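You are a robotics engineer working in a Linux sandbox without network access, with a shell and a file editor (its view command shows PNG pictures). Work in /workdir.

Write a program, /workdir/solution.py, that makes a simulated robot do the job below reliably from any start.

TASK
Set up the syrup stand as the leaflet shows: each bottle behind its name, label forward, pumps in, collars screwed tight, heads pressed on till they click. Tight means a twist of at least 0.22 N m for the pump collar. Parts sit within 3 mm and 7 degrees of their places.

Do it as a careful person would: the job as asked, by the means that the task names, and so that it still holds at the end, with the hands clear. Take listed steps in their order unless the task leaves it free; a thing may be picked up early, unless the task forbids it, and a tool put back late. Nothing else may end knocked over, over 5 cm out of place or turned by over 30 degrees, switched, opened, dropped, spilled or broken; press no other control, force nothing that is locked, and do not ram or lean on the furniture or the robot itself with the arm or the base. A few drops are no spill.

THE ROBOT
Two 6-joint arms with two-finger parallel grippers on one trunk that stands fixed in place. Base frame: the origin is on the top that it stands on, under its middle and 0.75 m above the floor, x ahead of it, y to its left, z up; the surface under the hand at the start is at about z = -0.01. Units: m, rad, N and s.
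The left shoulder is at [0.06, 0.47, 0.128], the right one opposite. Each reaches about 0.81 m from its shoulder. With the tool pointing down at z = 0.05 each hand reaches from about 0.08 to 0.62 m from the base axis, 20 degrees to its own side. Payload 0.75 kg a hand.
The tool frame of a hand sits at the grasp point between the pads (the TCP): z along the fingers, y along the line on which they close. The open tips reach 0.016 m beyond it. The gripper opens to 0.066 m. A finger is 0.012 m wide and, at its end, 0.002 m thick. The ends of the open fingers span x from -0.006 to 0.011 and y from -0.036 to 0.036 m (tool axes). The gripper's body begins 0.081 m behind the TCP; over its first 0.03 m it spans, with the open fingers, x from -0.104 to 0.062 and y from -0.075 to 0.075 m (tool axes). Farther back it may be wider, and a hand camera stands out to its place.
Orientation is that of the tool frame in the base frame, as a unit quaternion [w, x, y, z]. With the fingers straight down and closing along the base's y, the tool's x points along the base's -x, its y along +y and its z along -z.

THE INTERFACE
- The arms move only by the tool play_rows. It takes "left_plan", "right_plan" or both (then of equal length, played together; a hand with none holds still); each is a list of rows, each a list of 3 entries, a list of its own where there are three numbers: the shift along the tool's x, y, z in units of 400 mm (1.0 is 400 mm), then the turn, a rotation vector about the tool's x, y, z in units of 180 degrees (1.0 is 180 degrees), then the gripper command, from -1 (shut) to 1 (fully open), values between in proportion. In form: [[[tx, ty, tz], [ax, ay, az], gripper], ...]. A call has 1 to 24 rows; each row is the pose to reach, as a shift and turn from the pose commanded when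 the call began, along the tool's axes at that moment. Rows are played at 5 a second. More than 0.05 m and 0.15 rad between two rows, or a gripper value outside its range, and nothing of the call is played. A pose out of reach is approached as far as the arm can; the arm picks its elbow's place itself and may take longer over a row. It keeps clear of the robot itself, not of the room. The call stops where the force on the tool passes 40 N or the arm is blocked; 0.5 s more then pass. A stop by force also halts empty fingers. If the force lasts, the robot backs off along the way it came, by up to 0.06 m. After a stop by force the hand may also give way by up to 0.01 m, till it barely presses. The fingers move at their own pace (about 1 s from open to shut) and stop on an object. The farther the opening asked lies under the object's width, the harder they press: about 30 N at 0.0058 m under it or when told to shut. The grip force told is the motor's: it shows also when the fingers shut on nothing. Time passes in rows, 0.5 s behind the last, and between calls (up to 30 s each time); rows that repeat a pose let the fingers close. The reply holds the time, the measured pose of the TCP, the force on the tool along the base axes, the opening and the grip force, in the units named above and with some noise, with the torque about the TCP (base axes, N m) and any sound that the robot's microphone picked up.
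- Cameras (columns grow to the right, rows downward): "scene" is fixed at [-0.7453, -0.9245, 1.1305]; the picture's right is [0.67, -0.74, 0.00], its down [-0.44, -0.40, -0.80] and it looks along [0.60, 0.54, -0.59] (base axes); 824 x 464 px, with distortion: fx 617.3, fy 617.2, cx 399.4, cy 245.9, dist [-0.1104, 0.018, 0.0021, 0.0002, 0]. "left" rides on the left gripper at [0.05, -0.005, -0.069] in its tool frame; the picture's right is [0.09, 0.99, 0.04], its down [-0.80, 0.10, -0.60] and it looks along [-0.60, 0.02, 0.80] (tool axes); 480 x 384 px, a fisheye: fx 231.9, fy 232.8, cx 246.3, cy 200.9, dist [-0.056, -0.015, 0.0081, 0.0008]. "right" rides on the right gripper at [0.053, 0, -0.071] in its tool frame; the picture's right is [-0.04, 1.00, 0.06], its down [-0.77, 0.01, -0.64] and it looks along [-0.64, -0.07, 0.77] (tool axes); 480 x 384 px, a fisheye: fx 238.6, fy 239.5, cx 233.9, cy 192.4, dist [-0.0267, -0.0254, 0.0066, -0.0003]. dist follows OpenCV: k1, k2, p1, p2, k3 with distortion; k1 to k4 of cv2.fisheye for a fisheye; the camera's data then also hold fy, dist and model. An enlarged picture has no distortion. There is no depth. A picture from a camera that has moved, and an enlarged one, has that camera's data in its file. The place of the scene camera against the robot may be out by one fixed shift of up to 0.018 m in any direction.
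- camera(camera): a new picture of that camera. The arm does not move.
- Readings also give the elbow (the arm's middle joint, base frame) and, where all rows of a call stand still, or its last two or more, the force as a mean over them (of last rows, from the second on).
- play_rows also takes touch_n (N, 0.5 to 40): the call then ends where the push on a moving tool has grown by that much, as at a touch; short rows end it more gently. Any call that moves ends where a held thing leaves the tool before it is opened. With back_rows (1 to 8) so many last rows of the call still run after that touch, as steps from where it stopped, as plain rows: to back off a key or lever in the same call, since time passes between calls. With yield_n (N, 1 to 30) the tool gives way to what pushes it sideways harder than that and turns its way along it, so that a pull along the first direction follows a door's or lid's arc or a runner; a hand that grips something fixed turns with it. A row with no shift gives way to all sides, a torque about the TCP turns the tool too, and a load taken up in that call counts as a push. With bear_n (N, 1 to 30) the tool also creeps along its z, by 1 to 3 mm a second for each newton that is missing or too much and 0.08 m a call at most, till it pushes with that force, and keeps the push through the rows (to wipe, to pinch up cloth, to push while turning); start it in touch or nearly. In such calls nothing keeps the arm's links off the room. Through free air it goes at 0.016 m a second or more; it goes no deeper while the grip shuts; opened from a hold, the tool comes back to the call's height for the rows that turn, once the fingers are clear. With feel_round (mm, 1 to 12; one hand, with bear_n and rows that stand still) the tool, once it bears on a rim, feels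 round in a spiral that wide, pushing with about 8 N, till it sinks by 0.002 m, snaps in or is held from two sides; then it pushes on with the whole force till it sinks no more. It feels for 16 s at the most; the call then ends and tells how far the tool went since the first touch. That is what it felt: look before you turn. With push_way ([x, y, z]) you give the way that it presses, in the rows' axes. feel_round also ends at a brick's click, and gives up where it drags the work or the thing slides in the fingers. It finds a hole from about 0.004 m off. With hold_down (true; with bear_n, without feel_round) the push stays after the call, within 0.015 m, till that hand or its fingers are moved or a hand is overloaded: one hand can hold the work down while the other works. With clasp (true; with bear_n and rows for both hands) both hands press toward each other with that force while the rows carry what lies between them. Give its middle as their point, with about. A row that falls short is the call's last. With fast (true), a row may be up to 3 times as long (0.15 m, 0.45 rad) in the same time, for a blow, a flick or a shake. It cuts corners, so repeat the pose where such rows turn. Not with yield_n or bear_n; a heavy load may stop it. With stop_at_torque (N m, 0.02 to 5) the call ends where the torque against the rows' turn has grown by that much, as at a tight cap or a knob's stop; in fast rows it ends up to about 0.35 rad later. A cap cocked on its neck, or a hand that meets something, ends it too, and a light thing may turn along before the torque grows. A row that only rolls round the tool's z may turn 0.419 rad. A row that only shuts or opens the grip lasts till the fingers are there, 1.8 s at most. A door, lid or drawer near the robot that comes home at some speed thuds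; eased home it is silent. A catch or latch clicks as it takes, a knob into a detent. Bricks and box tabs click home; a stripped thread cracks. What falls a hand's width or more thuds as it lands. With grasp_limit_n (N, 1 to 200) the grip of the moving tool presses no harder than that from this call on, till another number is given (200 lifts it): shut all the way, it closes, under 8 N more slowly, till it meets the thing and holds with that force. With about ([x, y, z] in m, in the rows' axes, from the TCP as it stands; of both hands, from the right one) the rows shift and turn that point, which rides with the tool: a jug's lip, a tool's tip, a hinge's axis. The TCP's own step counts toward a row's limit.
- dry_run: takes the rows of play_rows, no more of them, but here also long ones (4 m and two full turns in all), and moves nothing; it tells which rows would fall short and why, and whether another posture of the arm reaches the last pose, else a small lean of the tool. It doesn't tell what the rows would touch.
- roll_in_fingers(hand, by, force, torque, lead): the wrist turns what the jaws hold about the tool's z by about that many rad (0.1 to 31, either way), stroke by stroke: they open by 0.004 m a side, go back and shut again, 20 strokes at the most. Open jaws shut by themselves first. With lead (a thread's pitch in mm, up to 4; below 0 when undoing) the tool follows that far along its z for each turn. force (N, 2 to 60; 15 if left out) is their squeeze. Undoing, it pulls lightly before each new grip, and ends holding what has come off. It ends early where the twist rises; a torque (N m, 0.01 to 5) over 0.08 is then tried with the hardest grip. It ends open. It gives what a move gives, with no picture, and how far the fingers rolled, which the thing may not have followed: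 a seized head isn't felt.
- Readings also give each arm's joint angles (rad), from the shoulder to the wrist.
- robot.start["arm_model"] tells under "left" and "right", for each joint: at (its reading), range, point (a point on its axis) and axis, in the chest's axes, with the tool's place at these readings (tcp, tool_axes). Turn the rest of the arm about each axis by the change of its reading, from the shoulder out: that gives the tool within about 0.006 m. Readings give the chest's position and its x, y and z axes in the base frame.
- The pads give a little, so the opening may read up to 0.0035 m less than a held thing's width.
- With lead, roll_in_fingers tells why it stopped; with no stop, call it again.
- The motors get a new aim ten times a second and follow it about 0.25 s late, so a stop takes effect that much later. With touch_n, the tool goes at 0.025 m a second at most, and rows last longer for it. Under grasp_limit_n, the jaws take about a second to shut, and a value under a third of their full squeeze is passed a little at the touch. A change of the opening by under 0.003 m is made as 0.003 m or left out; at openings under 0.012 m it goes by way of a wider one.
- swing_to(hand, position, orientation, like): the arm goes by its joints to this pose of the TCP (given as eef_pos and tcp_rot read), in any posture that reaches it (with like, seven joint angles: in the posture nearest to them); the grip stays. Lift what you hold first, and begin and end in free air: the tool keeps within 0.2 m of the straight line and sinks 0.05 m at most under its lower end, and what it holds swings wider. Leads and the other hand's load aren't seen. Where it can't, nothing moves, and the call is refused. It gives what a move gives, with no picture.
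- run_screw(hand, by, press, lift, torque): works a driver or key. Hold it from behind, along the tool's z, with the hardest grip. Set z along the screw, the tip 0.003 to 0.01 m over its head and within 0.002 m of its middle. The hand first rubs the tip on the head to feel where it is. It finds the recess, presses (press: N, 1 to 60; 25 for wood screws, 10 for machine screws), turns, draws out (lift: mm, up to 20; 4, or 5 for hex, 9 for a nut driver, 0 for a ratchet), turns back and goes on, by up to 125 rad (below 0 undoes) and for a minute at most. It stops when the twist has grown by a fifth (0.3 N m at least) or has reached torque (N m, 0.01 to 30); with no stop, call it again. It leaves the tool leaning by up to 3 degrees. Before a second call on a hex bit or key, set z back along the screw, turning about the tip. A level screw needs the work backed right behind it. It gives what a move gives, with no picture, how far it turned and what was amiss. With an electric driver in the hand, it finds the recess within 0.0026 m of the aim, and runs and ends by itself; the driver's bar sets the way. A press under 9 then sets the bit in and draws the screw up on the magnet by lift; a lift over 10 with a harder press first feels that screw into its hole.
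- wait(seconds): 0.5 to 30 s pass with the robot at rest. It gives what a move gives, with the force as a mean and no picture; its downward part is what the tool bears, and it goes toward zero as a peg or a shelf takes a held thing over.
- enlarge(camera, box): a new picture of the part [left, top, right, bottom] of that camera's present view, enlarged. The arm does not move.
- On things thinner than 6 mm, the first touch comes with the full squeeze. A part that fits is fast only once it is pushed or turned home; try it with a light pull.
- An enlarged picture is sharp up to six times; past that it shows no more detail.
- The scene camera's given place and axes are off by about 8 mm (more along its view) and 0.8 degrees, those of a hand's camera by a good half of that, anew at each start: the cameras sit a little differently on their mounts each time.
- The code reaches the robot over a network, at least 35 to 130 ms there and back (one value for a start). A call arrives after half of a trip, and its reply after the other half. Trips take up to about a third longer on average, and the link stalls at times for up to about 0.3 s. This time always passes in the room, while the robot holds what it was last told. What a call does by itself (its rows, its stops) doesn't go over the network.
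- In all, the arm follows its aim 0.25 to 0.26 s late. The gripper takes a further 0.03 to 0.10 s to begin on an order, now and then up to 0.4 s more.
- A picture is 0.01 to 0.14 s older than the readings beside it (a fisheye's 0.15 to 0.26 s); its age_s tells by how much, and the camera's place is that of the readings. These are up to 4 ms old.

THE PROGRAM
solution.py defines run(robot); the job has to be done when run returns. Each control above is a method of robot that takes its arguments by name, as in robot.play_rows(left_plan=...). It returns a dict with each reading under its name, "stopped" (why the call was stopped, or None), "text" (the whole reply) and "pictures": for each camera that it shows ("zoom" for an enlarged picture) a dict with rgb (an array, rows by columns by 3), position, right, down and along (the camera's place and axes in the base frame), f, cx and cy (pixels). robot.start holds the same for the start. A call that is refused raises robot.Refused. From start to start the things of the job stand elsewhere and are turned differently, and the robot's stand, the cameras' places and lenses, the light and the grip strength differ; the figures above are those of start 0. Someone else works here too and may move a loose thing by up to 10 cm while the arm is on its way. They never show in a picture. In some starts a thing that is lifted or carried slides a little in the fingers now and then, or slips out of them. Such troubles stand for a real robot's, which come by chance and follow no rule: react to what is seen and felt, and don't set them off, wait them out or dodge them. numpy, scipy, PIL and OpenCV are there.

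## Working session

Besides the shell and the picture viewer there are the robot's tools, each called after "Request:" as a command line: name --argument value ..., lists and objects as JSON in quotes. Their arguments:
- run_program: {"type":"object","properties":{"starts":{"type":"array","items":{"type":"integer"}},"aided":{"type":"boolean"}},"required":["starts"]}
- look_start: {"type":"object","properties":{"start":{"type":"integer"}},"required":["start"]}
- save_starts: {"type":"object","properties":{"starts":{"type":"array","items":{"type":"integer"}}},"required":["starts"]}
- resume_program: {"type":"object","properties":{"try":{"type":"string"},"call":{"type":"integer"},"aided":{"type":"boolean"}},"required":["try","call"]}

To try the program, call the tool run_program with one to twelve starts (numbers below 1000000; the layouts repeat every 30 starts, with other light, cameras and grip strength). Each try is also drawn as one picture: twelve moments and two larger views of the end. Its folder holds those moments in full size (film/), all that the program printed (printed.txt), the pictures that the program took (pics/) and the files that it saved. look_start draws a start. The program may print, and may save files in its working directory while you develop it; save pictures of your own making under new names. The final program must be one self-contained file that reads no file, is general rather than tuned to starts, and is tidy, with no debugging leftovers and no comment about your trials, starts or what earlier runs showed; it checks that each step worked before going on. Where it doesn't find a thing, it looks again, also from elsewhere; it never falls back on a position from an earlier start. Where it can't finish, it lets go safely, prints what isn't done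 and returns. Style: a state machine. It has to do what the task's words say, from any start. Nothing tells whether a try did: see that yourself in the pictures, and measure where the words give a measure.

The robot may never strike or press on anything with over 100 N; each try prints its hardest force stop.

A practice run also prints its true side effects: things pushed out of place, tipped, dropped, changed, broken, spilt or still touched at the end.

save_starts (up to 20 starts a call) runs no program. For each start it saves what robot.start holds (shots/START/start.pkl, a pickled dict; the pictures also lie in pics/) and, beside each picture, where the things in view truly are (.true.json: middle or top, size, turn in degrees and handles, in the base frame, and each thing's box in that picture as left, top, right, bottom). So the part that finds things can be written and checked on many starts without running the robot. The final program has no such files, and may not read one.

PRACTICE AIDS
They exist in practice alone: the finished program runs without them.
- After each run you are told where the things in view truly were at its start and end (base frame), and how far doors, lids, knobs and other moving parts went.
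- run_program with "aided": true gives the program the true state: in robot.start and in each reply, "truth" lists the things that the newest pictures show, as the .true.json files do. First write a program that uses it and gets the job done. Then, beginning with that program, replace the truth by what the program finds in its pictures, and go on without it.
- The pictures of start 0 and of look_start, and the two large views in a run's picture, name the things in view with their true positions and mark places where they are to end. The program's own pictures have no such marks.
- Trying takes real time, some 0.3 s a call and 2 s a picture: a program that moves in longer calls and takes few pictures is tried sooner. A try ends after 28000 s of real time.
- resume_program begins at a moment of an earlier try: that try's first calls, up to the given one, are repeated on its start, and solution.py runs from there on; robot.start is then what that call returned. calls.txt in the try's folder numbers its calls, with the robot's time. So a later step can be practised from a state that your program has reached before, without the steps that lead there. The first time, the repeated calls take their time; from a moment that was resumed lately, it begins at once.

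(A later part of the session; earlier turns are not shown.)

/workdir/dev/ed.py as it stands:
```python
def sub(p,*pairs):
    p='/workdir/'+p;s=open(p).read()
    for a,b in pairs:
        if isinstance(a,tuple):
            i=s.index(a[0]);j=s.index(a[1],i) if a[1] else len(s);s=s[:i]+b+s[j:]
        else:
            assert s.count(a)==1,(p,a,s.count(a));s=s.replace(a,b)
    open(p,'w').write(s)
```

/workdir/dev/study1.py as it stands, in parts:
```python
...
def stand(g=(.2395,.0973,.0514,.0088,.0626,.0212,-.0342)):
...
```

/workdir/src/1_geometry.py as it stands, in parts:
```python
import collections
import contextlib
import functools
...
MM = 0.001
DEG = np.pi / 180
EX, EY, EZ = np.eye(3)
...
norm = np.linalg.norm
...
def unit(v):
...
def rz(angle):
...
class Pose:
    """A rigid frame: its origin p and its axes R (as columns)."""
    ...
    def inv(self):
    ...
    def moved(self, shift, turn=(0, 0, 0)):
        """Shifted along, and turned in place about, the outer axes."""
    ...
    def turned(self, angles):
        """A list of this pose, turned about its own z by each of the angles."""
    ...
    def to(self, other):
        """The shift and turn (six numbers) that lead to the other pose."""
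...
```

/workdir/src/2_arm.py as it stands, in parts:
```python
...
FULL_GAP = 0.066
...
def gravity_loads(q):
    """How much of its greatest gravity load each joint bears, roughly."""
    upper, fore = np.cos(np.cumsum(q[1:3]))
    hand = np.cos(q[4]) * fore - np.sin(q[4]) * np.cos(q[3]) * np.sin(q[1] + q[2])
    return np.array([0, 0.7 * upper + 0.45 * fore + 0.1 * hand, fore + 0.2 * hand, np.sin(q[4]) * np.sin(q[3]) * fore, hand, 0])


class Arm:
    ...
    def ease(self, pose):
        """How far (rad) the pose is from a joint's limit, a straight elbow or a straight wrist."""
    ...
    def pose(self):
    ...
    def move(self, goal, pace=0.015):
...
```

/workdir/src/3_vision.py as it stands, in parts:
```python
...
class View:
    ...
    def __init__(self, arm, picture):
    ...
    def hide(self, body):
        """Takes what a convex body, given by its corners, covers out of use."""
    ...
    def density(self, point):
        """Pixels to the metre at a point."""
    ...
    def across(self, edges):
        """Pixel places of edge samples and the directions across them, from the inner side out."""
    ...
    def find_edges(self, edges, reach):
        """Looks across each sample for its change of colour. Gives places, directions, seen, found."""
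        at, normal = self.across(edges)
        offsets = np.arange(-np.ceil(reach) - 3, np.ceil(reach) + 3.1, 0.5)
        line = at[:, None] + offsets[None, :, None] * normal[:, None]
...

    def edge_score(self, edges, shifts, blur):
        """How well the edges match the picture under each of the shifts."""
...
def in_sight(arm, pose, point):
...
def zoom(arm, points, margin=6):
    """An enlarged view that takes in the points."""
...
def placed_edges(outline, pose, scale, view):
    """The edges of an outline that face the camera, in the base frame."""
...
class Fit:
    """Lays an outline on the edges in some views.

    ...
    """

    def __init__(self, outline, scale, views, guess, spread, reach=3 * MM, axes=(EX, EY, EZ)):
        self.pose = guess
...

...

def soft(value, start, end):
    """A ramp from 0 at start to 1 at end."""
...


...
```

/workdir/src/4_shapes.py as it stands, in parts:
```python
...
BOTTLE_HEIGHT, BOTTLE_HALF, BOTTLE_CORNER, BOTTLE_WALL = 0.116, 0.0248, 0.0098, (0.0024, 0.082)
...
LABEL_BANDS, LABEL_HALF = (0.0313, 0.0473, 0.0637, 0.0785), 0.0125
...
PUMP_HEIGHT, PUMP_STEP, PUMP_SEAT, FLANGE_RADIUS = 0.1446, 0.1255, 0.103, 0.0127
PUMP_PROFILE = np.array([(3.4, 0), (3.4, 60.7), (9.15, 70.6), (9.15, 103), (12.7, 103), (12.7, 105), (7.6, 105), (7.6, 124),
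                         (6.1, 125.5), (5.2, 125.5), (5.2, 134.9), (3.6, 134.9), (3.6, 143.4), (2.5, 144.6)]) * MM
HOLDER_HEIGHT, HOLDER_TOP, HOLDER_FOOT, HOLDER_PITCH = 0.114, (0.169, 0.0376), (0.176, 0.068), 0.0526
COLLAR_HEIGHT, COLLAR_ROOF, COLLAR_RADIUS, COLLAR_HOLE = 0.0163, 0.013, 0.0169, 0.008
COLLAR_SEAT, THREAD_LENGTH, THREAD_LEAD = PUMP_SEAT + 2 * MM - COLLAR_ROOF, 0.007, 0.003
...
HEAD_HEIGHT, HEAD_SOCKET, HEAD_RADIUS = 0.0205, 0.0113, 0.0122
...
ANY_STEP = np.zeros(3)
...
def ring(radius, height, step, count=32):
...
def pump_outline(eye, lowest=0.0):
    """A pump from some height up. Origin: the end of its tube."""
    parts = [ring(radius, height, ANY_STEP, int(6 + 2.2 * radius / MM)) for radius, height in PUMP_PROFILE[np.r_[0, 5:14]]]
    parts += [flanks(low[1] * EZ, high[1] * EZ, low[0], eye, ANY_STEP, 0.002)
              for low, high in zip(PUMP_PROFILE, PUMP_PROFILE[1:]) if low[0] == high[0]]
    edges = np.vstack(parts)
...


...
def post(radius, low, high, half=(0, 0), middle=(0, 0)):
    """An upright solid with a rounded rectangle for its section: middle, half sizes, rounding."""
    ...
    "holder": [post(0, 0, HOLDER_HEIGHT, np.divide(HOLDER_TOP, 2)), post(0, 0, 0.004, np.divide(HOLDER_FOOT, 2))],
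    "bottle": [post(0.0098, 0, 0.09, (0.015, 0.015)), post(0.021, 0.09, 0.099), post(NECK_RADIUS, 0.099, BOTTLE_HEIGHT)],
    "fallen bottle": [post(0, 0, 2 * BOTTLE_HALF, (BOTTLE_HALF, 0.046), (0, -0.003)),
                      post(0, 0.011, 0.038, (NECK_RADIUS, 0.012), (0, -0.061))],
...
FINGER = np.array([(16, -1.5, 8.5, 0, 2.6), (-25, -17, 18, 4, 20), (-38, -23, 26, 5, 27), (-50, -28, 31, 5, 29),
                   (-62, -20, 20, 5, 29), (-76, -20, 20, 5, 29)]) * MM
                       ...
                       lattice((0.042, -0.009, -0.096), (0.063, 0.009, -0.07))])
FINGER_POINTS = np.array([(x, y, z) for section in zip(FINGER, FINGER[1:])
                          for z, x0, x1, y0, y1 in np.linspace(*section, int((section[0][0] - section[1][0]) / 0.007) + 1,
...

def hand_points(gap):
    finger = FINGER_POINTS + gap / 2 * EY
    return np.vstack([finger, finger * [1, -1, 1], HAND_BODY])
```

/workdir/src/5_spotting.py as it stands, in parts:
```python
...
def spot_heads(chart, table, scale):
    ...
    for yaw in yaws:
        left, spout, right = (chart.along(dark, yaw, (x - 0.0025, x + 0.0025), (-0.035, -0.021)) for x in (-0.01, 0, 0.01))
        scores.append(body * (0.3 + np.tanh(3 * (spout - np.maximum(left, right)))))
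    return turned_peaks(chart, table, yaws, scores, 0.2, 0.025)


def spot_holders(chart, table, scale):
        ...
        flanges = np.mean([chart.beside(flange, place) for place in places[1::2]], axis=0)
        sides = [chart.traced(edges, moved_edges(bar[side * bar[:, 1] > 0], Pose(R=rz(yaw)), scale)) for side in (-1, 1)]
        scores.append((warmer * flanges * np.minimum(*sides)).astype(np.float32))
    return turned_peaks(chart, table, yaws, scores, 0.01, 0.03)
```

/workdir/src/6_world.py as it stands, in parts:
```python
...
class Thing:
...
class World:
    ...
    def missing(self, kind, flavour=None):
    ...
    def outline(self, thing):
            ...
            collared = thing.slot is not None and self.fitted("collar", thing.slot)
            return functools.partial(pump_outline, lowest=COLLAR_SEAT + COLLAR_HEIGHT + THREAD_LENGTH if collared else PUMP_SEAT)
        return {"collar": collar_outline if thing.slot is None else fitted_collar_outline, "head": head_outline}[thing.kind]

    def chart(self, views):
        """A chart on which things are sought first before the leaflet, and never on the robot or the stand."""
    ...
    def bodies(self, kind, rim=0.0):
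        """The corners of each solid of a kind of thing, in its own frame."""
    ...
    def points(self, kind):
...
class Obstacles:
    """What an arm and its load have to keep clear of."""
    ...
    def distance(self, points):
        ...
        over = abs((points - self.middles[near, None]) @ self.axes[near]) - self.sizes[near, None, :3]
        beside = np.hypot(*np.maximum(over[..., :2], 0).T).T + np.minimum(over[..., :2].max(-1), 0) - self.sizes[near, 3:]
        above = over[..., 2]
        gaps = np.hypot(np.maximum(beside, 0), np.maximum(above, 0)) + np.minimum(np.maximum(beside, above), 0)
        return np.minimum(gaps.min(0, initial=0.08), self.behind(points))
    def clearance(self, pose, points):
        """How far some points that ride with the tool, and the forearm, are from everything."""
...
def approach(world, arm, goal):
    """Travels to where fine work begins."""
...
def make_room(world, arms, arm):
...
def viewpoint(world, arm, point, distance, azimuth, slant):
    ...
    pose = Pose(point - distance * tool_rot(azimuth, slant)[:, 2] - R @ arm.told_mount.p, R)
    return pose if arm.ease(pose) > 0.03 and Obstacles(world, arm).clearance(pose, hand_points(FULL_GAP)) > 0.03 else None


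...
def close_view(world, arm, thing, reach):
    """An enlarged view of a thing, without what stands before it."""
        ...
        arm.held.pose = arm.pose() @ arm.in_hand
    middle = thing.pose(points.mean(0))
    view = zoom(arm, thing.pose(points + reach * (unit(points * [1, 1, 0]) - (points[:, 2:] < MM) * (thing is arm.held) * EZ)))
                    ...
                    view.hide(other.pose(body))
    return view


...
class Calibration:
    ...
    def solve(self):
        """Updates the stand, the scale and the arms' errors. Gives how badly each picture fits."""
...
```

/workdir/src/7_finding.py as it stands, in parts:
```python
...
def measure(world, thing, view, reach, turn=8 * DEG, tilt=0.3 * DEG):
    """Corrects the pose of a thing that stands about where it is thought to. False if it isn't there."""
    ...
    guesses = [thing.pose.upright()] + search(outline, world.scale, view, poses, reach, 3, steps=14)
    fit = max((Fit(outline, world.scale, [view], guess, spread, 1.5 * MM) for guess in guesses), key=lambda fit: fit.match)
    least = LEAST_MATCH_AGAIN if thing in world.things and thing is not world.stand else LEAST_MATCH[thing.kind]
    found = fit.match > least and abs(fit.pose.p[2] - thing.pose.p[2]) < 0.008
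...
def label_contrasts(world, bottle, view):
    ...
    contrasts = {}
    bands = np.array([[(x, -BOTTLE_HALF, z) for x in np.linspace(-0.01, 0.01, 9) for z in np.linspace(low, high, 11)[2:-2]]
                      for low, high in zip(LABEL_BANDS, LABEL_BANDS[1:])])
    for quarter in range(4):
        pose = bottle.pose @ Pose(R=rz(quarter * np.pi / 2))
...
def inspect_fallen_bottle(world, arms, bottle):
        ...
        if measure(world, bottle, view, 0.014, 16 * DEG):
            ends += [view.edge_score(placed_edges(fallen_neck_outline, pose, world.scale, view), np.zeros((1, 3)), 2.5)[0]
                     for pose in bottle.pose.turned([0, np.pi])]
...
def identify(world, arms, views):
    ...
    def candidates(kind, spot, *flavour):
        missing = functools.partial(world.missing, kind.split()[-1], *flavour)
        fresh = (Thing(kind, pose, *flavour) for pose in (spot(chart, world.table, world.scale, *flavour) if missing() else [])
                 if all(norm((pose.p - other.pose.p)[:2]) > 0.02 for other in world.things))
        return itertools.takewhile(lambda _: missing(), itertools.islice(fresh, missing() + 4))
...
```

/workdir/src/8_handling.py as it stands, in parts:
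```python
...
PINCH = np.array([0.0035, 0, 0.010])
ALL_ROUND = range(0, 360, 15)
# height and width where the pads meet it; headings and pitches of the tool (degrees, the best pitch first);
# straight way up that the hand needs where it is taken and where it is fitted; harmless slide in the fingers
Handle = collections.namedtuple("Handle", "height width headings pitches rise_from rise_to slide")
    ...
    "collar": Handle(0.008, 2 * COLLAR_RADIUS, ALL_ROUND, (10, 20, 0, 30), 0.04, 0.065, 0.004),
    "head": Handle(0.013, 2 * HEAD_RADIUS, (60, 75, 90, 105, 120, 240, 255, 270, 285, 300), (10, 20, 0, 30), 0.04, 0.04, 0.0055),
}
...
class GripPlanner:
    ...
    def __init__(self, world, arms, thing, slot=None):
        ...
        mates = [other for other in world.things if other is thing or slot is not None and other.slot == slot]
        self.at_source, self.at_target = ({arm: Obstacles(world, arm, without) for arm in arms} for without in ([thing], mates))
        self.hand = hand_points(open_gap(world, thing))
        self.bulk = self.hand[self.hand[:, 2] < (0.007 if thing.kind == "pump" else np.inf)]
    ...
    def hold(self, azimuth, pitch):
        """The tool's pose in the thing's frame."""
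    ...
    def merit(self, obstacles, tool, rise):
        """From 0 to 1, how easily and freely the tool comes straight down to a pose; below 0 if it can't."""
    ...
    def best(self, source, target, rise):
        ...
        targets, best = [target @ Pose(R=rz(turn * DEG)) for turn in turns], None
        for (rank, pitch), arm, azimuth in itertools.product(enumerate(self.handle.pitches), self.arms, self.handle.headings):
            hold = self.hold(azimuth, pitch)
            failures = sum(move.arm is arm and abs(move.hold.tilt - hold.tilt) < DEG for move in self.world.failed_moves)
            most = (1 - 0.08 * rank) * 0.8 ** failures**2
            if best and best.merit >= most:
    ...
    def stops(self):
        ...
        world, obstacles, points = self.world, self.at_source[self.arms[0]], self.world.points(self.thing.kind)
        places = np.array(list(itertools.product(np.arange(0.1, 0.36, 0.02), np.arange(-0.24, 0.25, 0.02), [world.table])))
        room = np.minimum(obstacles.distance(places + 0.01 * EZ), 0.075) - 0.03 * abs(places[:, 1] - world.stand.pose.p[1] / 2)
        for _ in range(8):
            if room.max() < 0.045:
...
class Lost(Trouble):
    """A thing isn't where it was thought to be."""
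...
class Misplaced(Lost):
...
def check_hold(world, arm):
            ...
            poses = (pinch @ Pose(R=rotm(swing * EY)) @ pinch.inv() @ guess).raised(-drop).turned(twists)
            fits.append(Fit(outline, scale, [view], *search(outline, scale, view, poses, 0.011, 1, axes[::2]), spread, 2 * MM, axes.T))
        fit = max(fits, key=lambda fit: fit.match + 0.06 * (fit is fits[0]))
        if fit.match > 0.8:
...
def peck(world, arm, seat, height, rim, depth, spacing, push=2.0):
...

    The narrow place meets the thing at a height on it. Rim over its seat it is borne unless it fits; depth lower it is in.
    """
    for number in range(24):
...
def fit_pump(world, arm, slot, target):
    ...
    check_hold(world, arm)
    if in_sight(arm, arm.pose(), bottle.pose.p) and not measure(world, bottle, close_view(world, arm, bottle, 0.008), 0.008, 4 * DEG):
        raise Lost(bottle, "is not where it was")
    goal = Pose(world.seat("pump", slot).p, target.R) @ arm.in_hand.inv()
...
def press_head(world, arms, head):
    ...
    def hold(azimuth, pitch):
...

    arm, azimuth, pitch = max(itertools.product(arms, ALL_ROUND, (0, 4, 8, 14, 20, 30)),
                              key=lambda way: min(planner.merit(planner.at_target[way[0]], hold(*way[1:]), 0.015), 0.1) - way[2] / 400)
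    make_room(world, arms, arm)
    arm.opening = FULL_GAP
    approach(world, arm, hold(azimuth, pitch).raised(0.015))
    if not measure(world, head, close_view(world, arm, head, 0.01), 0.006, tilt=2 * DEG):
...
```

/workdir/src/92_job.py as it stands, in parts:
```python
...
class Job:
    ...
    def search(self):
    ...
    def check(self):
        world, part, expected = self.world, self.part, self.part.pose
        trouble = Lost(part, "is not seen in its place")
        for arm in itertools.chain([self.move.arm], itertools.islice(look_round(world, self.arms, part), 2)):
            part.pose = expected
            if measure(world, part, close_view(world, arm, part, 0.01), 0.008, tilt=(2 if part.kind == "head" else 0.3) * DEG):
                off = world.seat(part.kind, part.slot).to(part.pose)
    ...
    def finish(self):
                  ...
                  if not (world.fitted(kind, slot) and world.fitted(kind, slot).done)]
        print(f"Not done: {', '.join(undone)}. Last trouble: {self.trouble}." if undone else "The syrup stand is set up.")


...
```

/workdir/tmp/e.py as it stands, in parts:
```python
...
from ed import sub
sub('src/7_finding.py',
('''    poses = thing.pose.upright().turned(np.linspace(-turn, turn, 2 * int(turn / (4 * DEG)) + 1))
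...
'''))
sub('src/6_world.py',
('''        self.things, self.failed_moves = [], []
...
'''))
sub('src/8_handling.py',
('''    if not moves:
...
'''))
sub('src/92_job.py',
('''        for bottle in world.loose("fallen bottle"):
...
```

```bash
cd /workdir && cp -r src tmp/src_before_tidy && python3 - <<'EOF'
import sys; sys.path.insert(0,'dev')
from ed import sub
sub('src/1_geometry.py',('import collections\n','''"""Sets up the syrup stand: bottles behind their names, pumps in, collars screwed tight, heads pressed on.

The arms are first calibrated on the stand, and the parts are found with the hands' cameras. Each part is then
measured, taken, measured again in the fingers, fitted and checked. The state machine is the class Job, at the end.
"""

import collections
'''))
sub('src/2_arm.py',('''    return np.array([0, 0.7 * upper + 0.45 * fore + 0.1 * hand, fore + 0.2 * hand, np.sin(q[4]) * np.sin(q[3]) * fore, hand, 0])
''','''    roll = np.sin(q[4]) * np.sin(q[3]) * fore
    return np.array([0, 0.7 * upper + 0.45 * fore + 0.1 * hand, fore + 0.2 * hand, roll, hand, 0])
'''))
sub('src/3_vision.py',('''        at, normal = self.across(edges)
        places =''','''        _, normal = self.across(edges)
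        places ='''))
sub('src/4_shapes.py',
(('PUMP_PROFILE = np','HOLDER_HEIGHT, HOLDER_TOP'),'''PUMP_PROFILE = np.array([(3.4, 0), (3.4, 60.7), (9.15, 70.6), (9.15, 103), (12.7, 103), (12.7, 105), (7.6, 105),
                         (7.6, 124), (6.1, 125.5), (5.2, 125.5), (5.2, 134.9), (3.6, 134.9), (3.6, 143.4),
                         (2.5, 144.6)]) * MM
'''),
('''    parts = [ring(radius, height, ANY_STEP, int(6 + 2.2 * radius / MM)) for radius, height in PUMP_PROFILE[np.r_[0, 5:14]]]
''','''    parts = [ring(radius, height, ANY_STEP, int(6 + 2.2 * radius / MM))
             for radius, height in PUMP_PROFILE[np.r_[0, 5:14]]]
'''),
('post(0.021, 0.09, 0.099), post(NECK','post(0.021, 0.09, 0.099),\n               post(NECK'),
(('FINGER_POINTS = ','\n\ndef hand_points'),'''FINGER_SLICES = np.vstack([np.linspace(front, back, int((front[0] - back[0]) / 0.007) + 1, endpoint=False)
                           for front, back in zip(FINGER, FINGER[1:])])
FINGER_POINTS = np.array([(x, y, z) for z, x0, x1, y0, y1 in FINGER_SLICES
                          for x in (x0, (x0 + x1) / 2, x1) for y in (y0, y1)])
'''))
sub('src/5_spotting.py',
('(-0.035, -0.021)) for x in (-0.01, 0, 0.01))','(-0.035, -0.021))\n                              for x in (-0.01, 0, 0.01))'),
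('Pose(R=rz(yaw)), scale)) for side in (-1, 1)]','Pose(R=rz(yaw)), scale))\n                 for side in (-1, 1)]'))
sub('src/6_world.py',
(('            return functools.partial(pump_outline','    def chart('),'''            lowest = COLLAR_SEAT + COLLAR_HEIGHT + THREAD_LENGTH if collared else PUMP_SEAT
            return functools.partial(pump_outline, lowest=lowest)
        if thing.kind == "collar":
            return collar_outline if thing.slot is None else fitted_collar_outline
        return head_outline

'''),
('''        beside = np.hypot(*np.maximum(over[..., :2], 0).T).T + np.minimum(over[..., :2].max(-1), 0) - self.sizes[near, 3:]
        above = over[..., 2]
''','''        x, y, above = np.moveaxis(over, -1, 0)
        beside = np.hypot(np.maximum(x, 0), np.maximum(y, 0)) + np.minimum(np.maximum(x, y), 0) - self.sizes[near, 3:]
'''),
('''    return pose if arm.ease(pose) > 0.03 and Obstacles(world, arm).clearance(pose, hand_points(FULL_GAP)) > 0.03 else None
''','''    safe = arm.ease(pose) > 0.03 and Obstacles(world, arm).clearance(pose, hand_points(FULL_GAP)) > 0.03
    return pose if safe else None
'''),
(('    middle = thing.pose(points.mean(0))','    return view\n'),'''    outward = unit(points * [1, 1, 0]) - (points[:, 2:] < MM) * (thing is arm.held) * EZ
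    view = zoom(arm, thing.pose(points + reach * outward))
    distance = np.inf if thing.kind == "stand" else norm(thing.pose(points.mean(0)) - view.camera.p)
    for other in world.things:
        if other is thing or other.kind in ("stand", "holder") or other.slot is not None and other.slot == thing.slot:
            continue
        for body in map(other.pose, world.bodies(other.kind, MM)):
            if norm(body.mean(0) - view.camera.p) < distance:
                view.hide(body)
'''))
sub('src/7_finding.py',
('''    fit = max((Fit(outline, world.scale, [view], guess, spread, 1.5 * MM) for guess in guesses), key=lambda fit: fit.match)
''','''    fits = [Fit(outline, world.scale, [view], guess, spread, 1.5 * MM) for guess in guesses]
    fit = max(fits, key=lambda fit: fit.match)
'''),
(('    bands = np.array([[(x, -BOTTLE_HALF','    for quarter in range(4)'),'''    heights = [np.linspace(low, high, 11)[2:-2] for low, high in zip(LABEL_BANDS, LABEL_BANDS[1:])]
    bands = np.array([[(x, -BOTTLE_HALF, z) for x in np.linspace(-0.01, 0.01, 9) for z in band] for band in heights])
'''),
(('            ends += [view.edge_score','        else:'),'''            for end, pose in enumerate(bottle.pose.turned([0, np.pi])):
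                neck = placed_edges(fallen_neck_outline, pose, world.scale, view)
                ends[end] += view.edge_score(neck, np.zeros((1, 3)), 2.5)[0]
'''),
('''        fresh = (Thing(kind, pose, *flavour) for pose in (spot(chart, world.table, world.scale, *flavour) if missing() else [])
''','''        poses = spot(chart, world.table, world.scale, *flavour) if missing() else []
        fresh = (Thing(kind, pose, *flavour) for pose in poses
'''))
sub('src/8_handling.py',
('ALL_ROUND = range(0, 360, 15)\n','ALL_ROUND = range(0, 360, 15)\nBESIDE_SPOUT = (60, 75, 90, 105, 120, 240, 255, 270, 285, 300)\n'),
('2 * HEAD_RADIUS, (60, 75, 90, 105, 120, 240, 255, 270, 285, 300),','2 * HEAD_RADIUS, BESIDE_SPOUT,'),
('''        self.at_source, self.at_target = ({arm: Obstacles(world, arm, without) for arm in arms} for without in ([thing], mates))
''','''        self.at_source = {arm: Obstacles(world, arm, [thing]) for arm in arms}
        self.at_target = {arm: Obstacles(world, arm, mates) for arm in arms}
'''),
('''        for (rank, pitch), arm, azimuth in itertools.product(enumerate(self.handle.pitches), self.arms, self.handle.headings):
''','''        ways = itertools.product(enumerate(self.handle.pitches), self.arms, self.handle.headings)
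        for (rank, pitch), arm, azimuth in ways:
'''),
('''            failures = sum(move.arm is arm and abs(move.hold.tilt - hold.tilt) < DEG for move in self.world.failed_moves)
''','''            failures = sum(abs(move.hold.tilt - hold.tilt) < DEG for move in self.world.failed_moves if move.arm is arm)
'''),
(('        places = np.array(list(itertools.product(np.arange(0.1','        for _ in range(8)'),'''        ahead, aside = np.arange(0.1, 0.36, 0.02), np.arange(-0.24, 0.25, 0.02)
        places = np.array(list(itertools.product(ahead, aside, [world.table])))
        room = np.minimum(obstacles.distance(places + 0.01 * EZ), 0.075)
        room -= 0.03 * abs(places[:, 1] - world.stand.pose.p[1] / 2)
'''),
('''            fits.append(Fit(outline, scale, [view], *search(outline, scale, view, poses, 0.011, 1, axes[::2]), spread, 2 * MM, axes.T))
''','''            start, = search(outline, scale, view, poses, 0.011, axes=axes[::2])
            fits.append(Fit(outline, scale, [view], start, spread, 2 * MM, axes.T))
'''),
('''    The narrow place meets the thing at a height on it. Rim over its seat it is borne unless it fits; depth lower it is in.
''','''    height: where on the thing the narrow place meets it; rim: how far over its seat the thing is borne if it
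    doesn't fit; depth: how much lower it is surely in.
'''),
('''    if in_sight(arm, arm.pose(), bottle.pose.p) and not measure(world, bottle, close_view(world, arm, bottle, 0.008), 0.008, 4 * DEG):
''','''    visible = in_sight(arm, arm.pose(), bottle.pose.p)
    if visible and not measure(world, bottle, close_view(world, arm, bottle, 0.008), 0.008, 4 * DEG):
'''),
(('    arm, azimuth, pitch = max(itertools.product(arms','    make_room(world, arms, arm)\n    arm.opening = FULL_GAP\n    approach(world, arm, hold'),'''    def merit(way):
        arm, azimuth, pitch = way
        return min(planner.merit(planner.at_target[arm], hold(azimuth, pitch), 0.015), 0.1) - pitch / 400

    arm, azimuth, pitch = max(itertools.product(arms, ALL_ROUND, (0, 4, 8, 14, 20, 30)), key=merit)
'''))
sub('src/92_job.py',
('''        trouble = Lost(part, "is not seen in its place")
''','''        trouble, tilt = Lost(part, "is not seen in its place"), (2 if part.kind == "head" else 0.3) * DEG
'''),
('0.008, tilt=(2 if part.kind == "head" else 0.3) * DEG):','0.008, tilt=tilt):'),
('''        print(f"Not done: {', '.join(undone)}. Last trouble: {self.trouble}." if undone else "The syrup stand is set up.")
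''','''        if undone:
            print(f"Not done: {', '.join(undone)}. Last trouble: {self.trouble}.")
        else:
            print("The syrup stand is set up.")
'''))
EOF
python3 dev/lint.py; grep -n "Fit(" src/* | cut -c1-150
```

```text
unused []
undefined []
src/6_world.py:315:            rough = Fit(outline, scale, [view], *search(outline, scale, view, poses, reach), spread, 8 * MM)
src/6_world.py:316:            fits.append(Fit(outline, scale, [view], rough.pose, spread))
src/7_finding.py:19:    fits = [Fit(outline, world.scale, [view], guess, spread, 1.5 * MM) for guess in guesses]
src/8_handling.py:191:    fits = [Fit(outline, scale, [view], guess, spread, 2 * MM, axes.T)]
src/8_handling.py:197:            fits.append(Fit(outline, scale, [view], start, spread, 2 * MM, axes.T))
src/91_screwing.py:23:    collar.pose = Fit(fitted_collar_outline, scale, [view], Pose(pump.pose(scale * foot * EZ)),
```

```bash
cd /workdir && python3 - <<'EOF'
import sys,re; sys.path.insert(0,'dev')
from ed import sub
sub('src/3_vision.py',
('"""Lays an outline on the edges in some views.','"""Lays an outline on the edges in a view.'),
(('    def __init__(self, outline, scale, views, guess','def soft('),'''    def __init__(self, outline, scale, view, guess, spread, reach=3 * MM, axes=(EX, EY, EZ)):
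        self.pose = guess
        root = np.kron(np.eye(2), axes) / spread
        prior = root @ root.T
        for share in (1, 0.7, 0.45, 0.3, 0.2, 0.2):
            edges = placed_edges(outline, self.pose, scale, view)
            pixels = max(2.5, max(share * reach, 0.55 * MM) * view.density(edges[:, :3].mean(0)))
            at, normal, seen, found = view.find_edges(edges, pixels)
            points, tolerance = self.pose.inv()(edges[found, :3]), pixels / 4
            for _ in range(3):
                miss, J = self.misses(view, points, at[found], normal[found])
                weight = 1 / (tolerance**2 + miss**2) / (1 + (miss / (3 * tolerance)) ** 2)
                self.information = J.T @ (J * weight[:, None])
                step = np.linalg.solve(self.information + prior, J.T @ (miss * weight) + prior @ self.pose.to(guess))
                self.pose = self.pose.moved(step[:3], step[3:])
        self.support = int((abs(miss) < 1.8 * tolerance).sum())
        self.match = self.support / max(seen.sum(), 30)

    def misses(self, view, points, at, normal):
        """How far (pixels) the outline's points lie from their edges, and how that changes with the pose."""
        points = self.pose(points)
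        here = view.pixels(points)
        slope = np.stack([((view.pixels(points + 1e-5 * axis) - here) * normal).sum(1) / 1e-5 for axis in np.eye(3)], 1)
        return ((at - here) * normal).sum(1), np.hstack([slope, np.cross(points - self.pose.p, slope)])


'''))
for f in ('6_world','7_finding','8_handling','91_screwing'):
    s=open(f'src/{f}.py').read();open(f'src/{f}.py','w').write(re.sub(r'(Fit\([\w.]+, [\w.]+, )\[view\]',r'\1view',s))
EOF
python3 dev/lint.py; grep -c "\[view\]" src/*; python3 tmp/k1.py 036_start8; ./mk dev/hooks.py dev/exp_drop.py
```

```text
unused []
undefined []
src/1_geometry.py:0
src/2_arm.py:0
src/3_vision.py:0
src/4_shapes.py:0
src/5_spotting.py:1
src/6_world.py:0
src/7_finding.py:0
src/8_handling.py:0
src/91_screwing.py:0
src/92_job.py:0
036_start80 |0.90 t1............ |0.98 t3............ misfit med 2.9 top [5. 5. 5.]
036_start83 |0.91 t1............ |0.93 t4............ misfit med 3.0 top [4. 4. 5.]
036_start85 |0.98 t0............ |0.98 t2............ misfit med 2.8 top [5. 6. 6.]
2371 solution.py
```

Request:
run_program --starts '[30,34,39,44,46,36]' --aided true

```text
start 30: the program ran to its end; ended at 619 s after 353 calls; force stops 0; side effects: none; picture: runs/037_start30/film.png
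truly, at the start (base frame, m): vanilla syrup bottle middle [0.169, 0.133, 0.046], turned -138.0 degrees; syrup pump middle [0.334, -0.319, 0.071], turned -47.0 degrees; cherry syrup bottle middle [0.423, 0.297, 0.046], turned 12.0 degrees; syrup pump middle [0.376, -0.348, 0.071], turned 18.0 degrees; mint syrup bottle middle [0.455, 0.148, 0.046], turned -90.0 degrees; syrup pump middle [0.417, -0.377, 0.071], turned -29.0 degrees; pump collar middle [0.313, 0.175, -0.002], turned -119.0 degrees; pump head middle [0.271, -0.2, 0.0], turned 152.0 degrees; pump collar middle [0.248, 0.109, -0.002], turned -18.0 degrees; pump head middle [0.188, -0.111, 0.0], turned -100.0 degrees; pump collar middle [0.236, 0.015, -0.002], turned -126.0 degrees; pump head middle [0.152, -0.163, 0.0], turned -98.0 degrees; syrup stand middle [0.357, -0.042, 0.005], turned -102.0 degrees; syrup stand leaflet middle [0.562, -0.066, 0.123], turned -100.0 degrees; pump holder middle [0.376, -0.348, 0.046], turned -35.0 degrees; wooden hopper lid middle [0.377, 0.405, 0.0], turned -111.0 degrees
truly, at the end (base frame, m): vanilla syrup bottle middle [0.382, 0.03, 0.056], turned -102.0 degrees; syrup pump middle [0.334, -0.319, 0.071], turned -47.0 degrees; cherry syrup bottle middle [0.366, -0.043, 0.056], turned -102.0 degrees; syrup pump middle [0.376, -0.348, 0.071], turned 18.0 degrees; mint syrup bottle middle [0.349, -0.117, 0.056], turned -102.0 degrees; syrup pump middle [0.417, -0.377, 0.071], turned -29.0 degrees; pump collar middle [0.313, 0.175, -0.002], turned -119.0 degrees; pump head middle [0.271, -0.2, 0.0], turned 152.0 degrees; pump collar middle [0.248, 0.109, -0.002], turned -18.0 degrees; pump head middle [0.188, -0.111, 0.0], turned -100.0 degrees; pump collar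 middle [0.236, 0.015, -0.002], turned -126.0 degrees; pump head middle [0.152, -0.163, 0.0], turned -98.0 degrees; syrup stand middle [0.357, -0.042, 0.005], turned -102.0 degrees; syrup stand leaflet middle [0.562, -0.066, 0.123], turned -100.0 degrees; copper grounds spout middle [0.296, 0.534, 0.009], turned -136.0 degrees; timer knob middle [0.34, 0.481, -0.001], turned -116.0 degrees
148 the held thing left the tool
179 the held thing left the tool

start 34: the program ran to its end; ended at 642 s after 362 calls; force stops 0; side effects: none; picture: runs/037_start34/film.png
truly, at the start (base frame, m): vanilla syrup bottle middle [0.313, 0.184, 0.053], turned -32.0 degrees; syrup pump middle [0.358, -0.399, 0.079], turned -163.0 degrees; cherry syrup bottle middle [0.486, 0.155, 0.053], turned -105.0 degrees; syrup pump middle [0.411, -0.395, 0.079], turned -2.0 degrees; mint syrup bottle middle [0.35, 0.305, 0.053], turned -113.0 degrees; syrup pump middle [0.464, -0.391, 0.079], turned -35.0 degrees; pump collar middle [0.205, 0.023, 0.002], turned -88.0 degrees; pump head middle [0.291, -0.12, 0.005], turned -85.0 degrees; pump collar middle [0.298, 0.024, 0.002], turned -122.0 degrees; pump head middle [0.244, -0.195, 0.005], turned -64.0 degrees; pump collar middle [0.247, -0.074, 0.002], turned -110.0 degrees; pump head middle [0.148, -0.089, 0.005], turned -128.0 degrees; syrup stand middle [0.399, -0.071, 0.01], turned -92.0 degrees; pump holder middle [0.411, -0.395, 0.052], turned 4.0 degrees; syrup stand leaflet middle [0.614, -0.077, 0.127], turned -93.0 degrees; finger guard middle [0.423, 0.374, 0.008], turned -133.0 degrees
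truly, at the end (base frame, m): vanilla syrup bottle middle [0.411, 0.008, 0.063], turned -93.0 degrees; syrup pump middle [0.358, -0.399, 0.079], turned -163.0 degrees; cherry syrup bottle middle [0.408, -0.072, 0.063], turned -92.0 degrees; syrup pump middle [0.411, -0.395, 0.079], turned -2.0 degrees; mint syrup bottle middle [0.405, -0.151, 0.063], turned -92.0 degrees; syrup pump middle [0.464, -0.391, 0.079], turned -35.0 degrees; pump collar middle [0.205, 0.023, 0.002], turned -88.0 degrees; pump head middle [0.291, -0.12, 0.005], turned -85.0 degrees; pump collar middle [0.298, 0.024, 0.002], turned -122.0 degrees; pump head middle [0.244, -0.195, 0.005], turned -64.0 degrees; pump collar middle [0.247, -0.074, 0.002], turned -110.0 degrees; pump head middle [0.148, -0.089, 0.005], turned -128.0 degrees; syrup stand middle [0.399, -0.071, 0.01], turned -92.0 degrees; syrup stand leaflet middle [0.614, -0.077, 0.127], turned -93.0 degrees; copper grounds spout middle [0.285, 0.455, 0.013], turned -37.0 degrees; timer knob middle [0.234, 0.406, 0.003], turned -109.0 degrees
155 the left arm was stopped: out of reach
158 the vanilla bottle can't be made out in the fingers
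176 the vanilla bottle is not where it was
229 the held thing left the tool

start 39: the program ran to its end; ended at 546 s after 293 calls; force stops 0; side effects: none; picture: runs/037_start39/film.png
truly, at the start (base frame, m): vanilla syrup bottle middle [0.223, 0.15, 0.051], turned -75.0 degrees; syrup pump middle [0.277, -0.358, 0.076], turned 76.0 degrees; cherry syrup bottle middle [0.382, 0.115, 0.051], turned -24.0 degrees; syrup pump middle [0.319, -0.388, 0.076], turned 135.0 degrees; mint syrup bottle middle [0.375, 0.242, 0.051], turned 6.0 degrees; syrup pump middle [0.362, -0.418, 0.076], turned -57.0 degrees; pump collar middle [0.301, 0.138, 0.001], turned -122.0 degrees; pump head middle [0.216, -0.023, 0.003], turned -93.0 degrees; pump collar middle [0.29, -0.006, 0.001], turned -71.0 degrees; pump head middle [0.325, -0.269, 0.003], turned -90.0 degrees; pump collar middle [0.293, 0.065, 0.001], turned -53.0 degrees; pump head middle [0.215, -0.155, 0.003], turned -116.0 degrees; syrup stand middle [0.375, -0.071, 0.008], turned -94.0 degrees; pump holder middle [0.319, -0.388, 0.05], turned -35.0 degrees; syrup stand leaflet middle [0.573, -0.134, 0.125], turned -90.0 degrees; wooden hopper lid middle [0.317, 0.362, 0.003], turned -112.0 degrees
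truly, at the end (base frame, m): vanilla syrup bottle middle [0.39, 0.004, 0.06], turned -94.0 degrees; syrup pump middle [0.277, -0.358, 0.076], turned 76.0 degrees; cherry syrup bottle middle [0.383, -0.071, 0.06], turned -94.0 degrees; syrup pump middle [0.319, -0.388, 0.076], turned 135.0 degrees; mint syrup bottle middle [0.42, 0.193, 0.017], turned 8.0 degrees; syrup pump middle [0.362, -0.418, 0.076], turned -57.0 degrees; pump collar middle [0.301, 0.138, 0.001], turned -122.0 degrees; pump head middle [0.216, -0.023, 0.003], turned -93.0 degrees; pump collar middle [0.29, -0.006, 0.001], turned -71.0 degrees; pump head middle [0.325, -0.269, 0.003], turned -90.0 degrees; pump collar middle [0.293, 0.065, 0.001], turned -53.0 degrees; pump head middle [0.215, -0.155, 0.003], turned -116.0 degrees; pump holder middle [0.319, -0.388, 0.05], turned -35.0 degrees; rubber bellows middle [0.326, 0.463, 0.01], turned -110.0 degrees; timer knob middle [0.216, 0.437, 0.001], turned -85.0 degrees; copper grounds spout middle [0.299, 0.531, 0.011], turned -98.0 degrees
156 the held thing left the tool
215 the held thing left the tool
292 no bottle can be brought to its place
292 no bottle can be brought to its place
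292 no bottle can be brought to its place
292 no bottle can be brought to its place
292 no bottle can be brought to its place
292 no bottle can be brought to its place
Not done: bottle 3, pump 1, pump 2, pump 3, collar 1, collar 2, collar 3, head 1, head 2, head 3. Last trouble: no bottle can be brought to its place.

start 44: the program ran to its end; ended at 778 s after 417 calls; force stops 0; side effects: none; picture: runs/037_start44/film.png
truly, at the start (base frame, m): vanilla syrup bottle middle [0.279, 0.323, 0.051], turned -82.0 degrees; syrup pump middle [0.292, -0.367, 0.077], turned 6.0 degrees; cherry syrup bottle middle [0.413, 0.114, 0.051], turned -105.0 degrees; syrup pump middle [0.343, -0.35, 0.077], turned -60.0 degrees; mint syrup bottle middle [0.222, 0.125, 0.051], turned -81.0 degrees; syrup pump middle [0.395, -0.334, 0.077], turned -30.0 degrees; pump collar middle [0.208, 0.034, -0.001], turned -95.0 degrees; pump head middle [0.274, -0.004, 0.001], turned 17.0 degrees; pump collar middle [0.195, -0.217, -0.001], turned 103.0 degrees; pump head middle [0.23, -0.149, 0.001], turned -91.0 degrees; pump collar middle [0.284, -0.064, -0.001], turned -109.0 degrees; pump head middle [0.309, -0.256, 0.001], turned -175.0 degrees; pump holder middle [0.343, -0.35, 0.05], turned 18.0 degrees; syrup stand middle [0.393, -0.078, 0.007], turned -98.0 degrees; syrup stand leaflet middle [0.581, -0.067, 0.123], turned -99.0 degrees; wooden hopper lid middle [0.376, 0.355, 0.001], turned -65.0 degrees
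truly, at the end (base frame, m): vanilla syrup bottle middle [0.414, 0.0, 0.06], turned -98.0 degrees; syrup pump middle [0.292, -0.367, 0.077], turned 6.0 degrees; cherry syrup bottle middle [0.402, -0.079, 0.06], turned -97.0 degrees; syrup pump middle [0.343, -0.35, 0.077], turned -60.0 degrees; mint syrup bottle middle [0.391, -0.16, 0.06], turned -99.0 degrees; syrup pump middle [0.395, -0.334, 0.077], turned -30.0 degrees; pump collar middle [0.208, 0.034, -0.001], turned -95.0 degrees; pump head middle [0.274, -0.004, 0.001], turned 17.0 degrees; pump collar middle [0.195, -0.217, -0.001], turned 103.0 degrees; pump head middle [0.23, -0.149, 0.001], turned -91.0 degrees; pump collar middle [0.284, -0.064, -0.001], turned -109.0 degrees; pump head middle [0.309, -0.256, 0.001], turned -175.0 degrees; syrup stand middle [0.393, -0.078, 0.007], turned -98.0 degrees; syrup stand leaflet middle [0.581, -0.067, 0.123], turned -99.0 degrees; pump holder middle [0.343, -0.35, 0.05], turned 18.0 degrees; red tin middle [0.105, -0.651, 0.007], turned -80.0 degrees
153 the held thing left the tool
215 the held thing left the tool
302 the vanilla fallen bottle is not where it was
308 the vanilla fallen bottle is not where it was
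314 the vanilla fallen bottle is not where it was
320 the vanilla fallen bottle is not where it was

start 46: the program ran to its end; ended at 981 s after 497 calls; force stops 0; side effects: none; picture: runs/037_start46/film.png
truly, at the start (base frame, m): vanilla syrup bottle middle [0.303, 0.315, 0.058], turned 87.0 degrees; syrup pump middle [0.343, -0.26, 0.084], turned -66.0 degrees; cherry syrup bottle middle [0.385, 0.211, 0.058], turned -93.0 degrees; syrup pump middle [0.394, -0.275, 0.084], turned 157.0 degrees; mint syrup bottle middle [0.199, 0.146, 0.058], turned -70.0 degrees; syrup pump middle [0.445, -0.291, 0.084], turned 65.0 degrees; pump collar middle [0.187, -0.148, 0.007], turned 57.0 degrees; pump head middle [0.317, -0.042, 0.01], turned 89.0 degrees; pump collar middle [0.282, 0.077, 0.007], turned -80.0 degrees; pump head middle [0.243, -0.058, 0.01], turned -65.0 degrees; pump collar middle [0.282, 0.003, 0.007], turned -102.0 degrees; pump head middle [0.29, 0.149, 0.01], turned -28.0 degrees; syrup stand middle [0.417, 0.025, 0.015], turned -91.0 degrees; pump holder middle [0.394, -0.275, 0.057], turned -17.0 degrees; syrup stand leaflet middle [0.607, 0.166, 0.132], turned -89.0 degrees; wooden hopper lid middle [0.318, 0.423, 0.009], turned -54.0 degrees
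truly, at the end (base frame, m): vanilla syrup bottle middle [0.429, 0.103, 0.068], turned -91.0 degrees; syrup pump middle [0.343, -0.26, 0.084], turned -66.0 degrees; cherry syrup bottle middle [0.427, 0.023, 0.068], turned -91.0 degrees; syrup pump middle [0.394, -0.275, 0.084], turned 157.0 degrees; mint syrup bottle middle [0.424, -0.055, 0.068], turned -90.0 degrees; syrup pump middle [0.445, -0.291, 0.084], turned 65.0 degrees; pump collar middle [0.187, -0.148, 0.007], turned 57.0 degrees; pump head middle [0.317, -0.042, 0.01], turned 89.0 degrees; pump collar middle [0.282, 0.077, 0.007], turned -80.0 degrees; pump head middle [0.243, -0.058, 0.01], turned -65.0 degrees; pump collar middle [0.282, 0.003, 0.007], turned -102.0 degrees; pump head middle [0.283, 0.148, 0.01], turned -24.0 degrees; syrup stand middle [0.417, 0.025, 0.015], turned -91.0 degrees; syrup stand leaflet middle [0.607, 0.166, 0.132], turned -89.0 degrees; timer knob middle [0.259, 0.47, 0.008], turned -79.0 degrees; wooden hopper lid middle [0.318, 0.423, 0.009], turned -54.0 degrees
156 the held thing left the tool
202 the held thing left the tool

start 36: the program ran to its end; ended at 633 s after 345 calls; force stops 0; side effects: none; picture: runs/037_start36/film.png
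truly, at the start (base frame, m): vanilla syrup bottle middle [0.379, 0.31, 0.049], turned 136.0 degrees; syrup pump middle [0.203, -0.265, 0.075], turned -84.0 degrees; cherry syrup bottle middle [0.14, 0.108, 0.049], turned -94.0 degrees; syrup pump middle [0.255, -0.27, 0.075], turned 100.0 degrees; mint syrup bottle middle [0.492, 0.168, 0.049], turned -47.0 degrees; syrup pump middle [0.307, -0.275, 0.075], turned -137.0 degrees; pump collar middle [0.298, 0.176, -0.001], turned -57.0 degrees; pump head middle [0.273, -0.066, 0.001], turned -97.0 degrees; pump collar middle [0.251, 0.091, -0.001], turned -72.0 degrees; pump head middle [0.38, -0.173, 0.001], turned -120.0 degrees; pump collar middle [0.25, -0.016, -0.001], turned -106.0 degrees; pump head middle [0.218, -0.157, 0.001], turned -68.0 degrees; syrup stand middle [0.392, -0.011, 0.006], turned -83.0 degrees; pump holder middle [0.255, -0.27, 0.048], turned -5.0 degrees; syrup stand leaflet middle [0.589, -0.097, 0.123], turned -96.0 degrees; wooden hopper lid middle [0.355, 0.392, 0.001], turned -66.0 degrees
truly, at the end (base frame, m): vanilla syrup bottle middle [0.39, 0.068, 0.058], turned -83.0 degrees; syrup pump middle [0.203, -0.265, 0.075], turned -84.0 degrees; cherry syrup bottle middle [0.401, -0.01, 0.058], turned -83.0 degrees; syrup pump middle [0.255, -0.27, 0.075], turned 100.0 degrees; mint syrup bottle middle [0.41, -0.087, 0.058], turned -83.0 degrees; syrup pump middle [0.307, -0.275, 0.075], turned -137.0 degrees; pump collar middle [0.298, 0.176, -0.001], turned -57.0 degrees; pump head middle [0.273, -0.066, 0.001], turned -97.0 degrees; pump collar middle [0.251, 0.091, -0.001], turned -72.0 degrees; pump head middle [0.38, -0.173, 0.001], turned -120.0 degrees; pump collar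 middle [0.25, -0.016, -0.001], turned -106.0 degrees; pump head middle [0.218, -0.157, 0.001], turned -68.0 degrees; syrup stand middle [0.392, -0.011, 0.006], turned -83.0 degrees; syrup stand leaflet middle [0.589, -0.097, 0.123], turned -96.0 degrees; timer knob middle [0.258, 0.433, 0.0], turned -102.0 degrees; pump holder middle [0.255, -0.27, 0.048], turned -5.0 degrees
163 the held thing left the tool
200 the bottle doesn't go down in its pocket
237 the held thing left the tool
```

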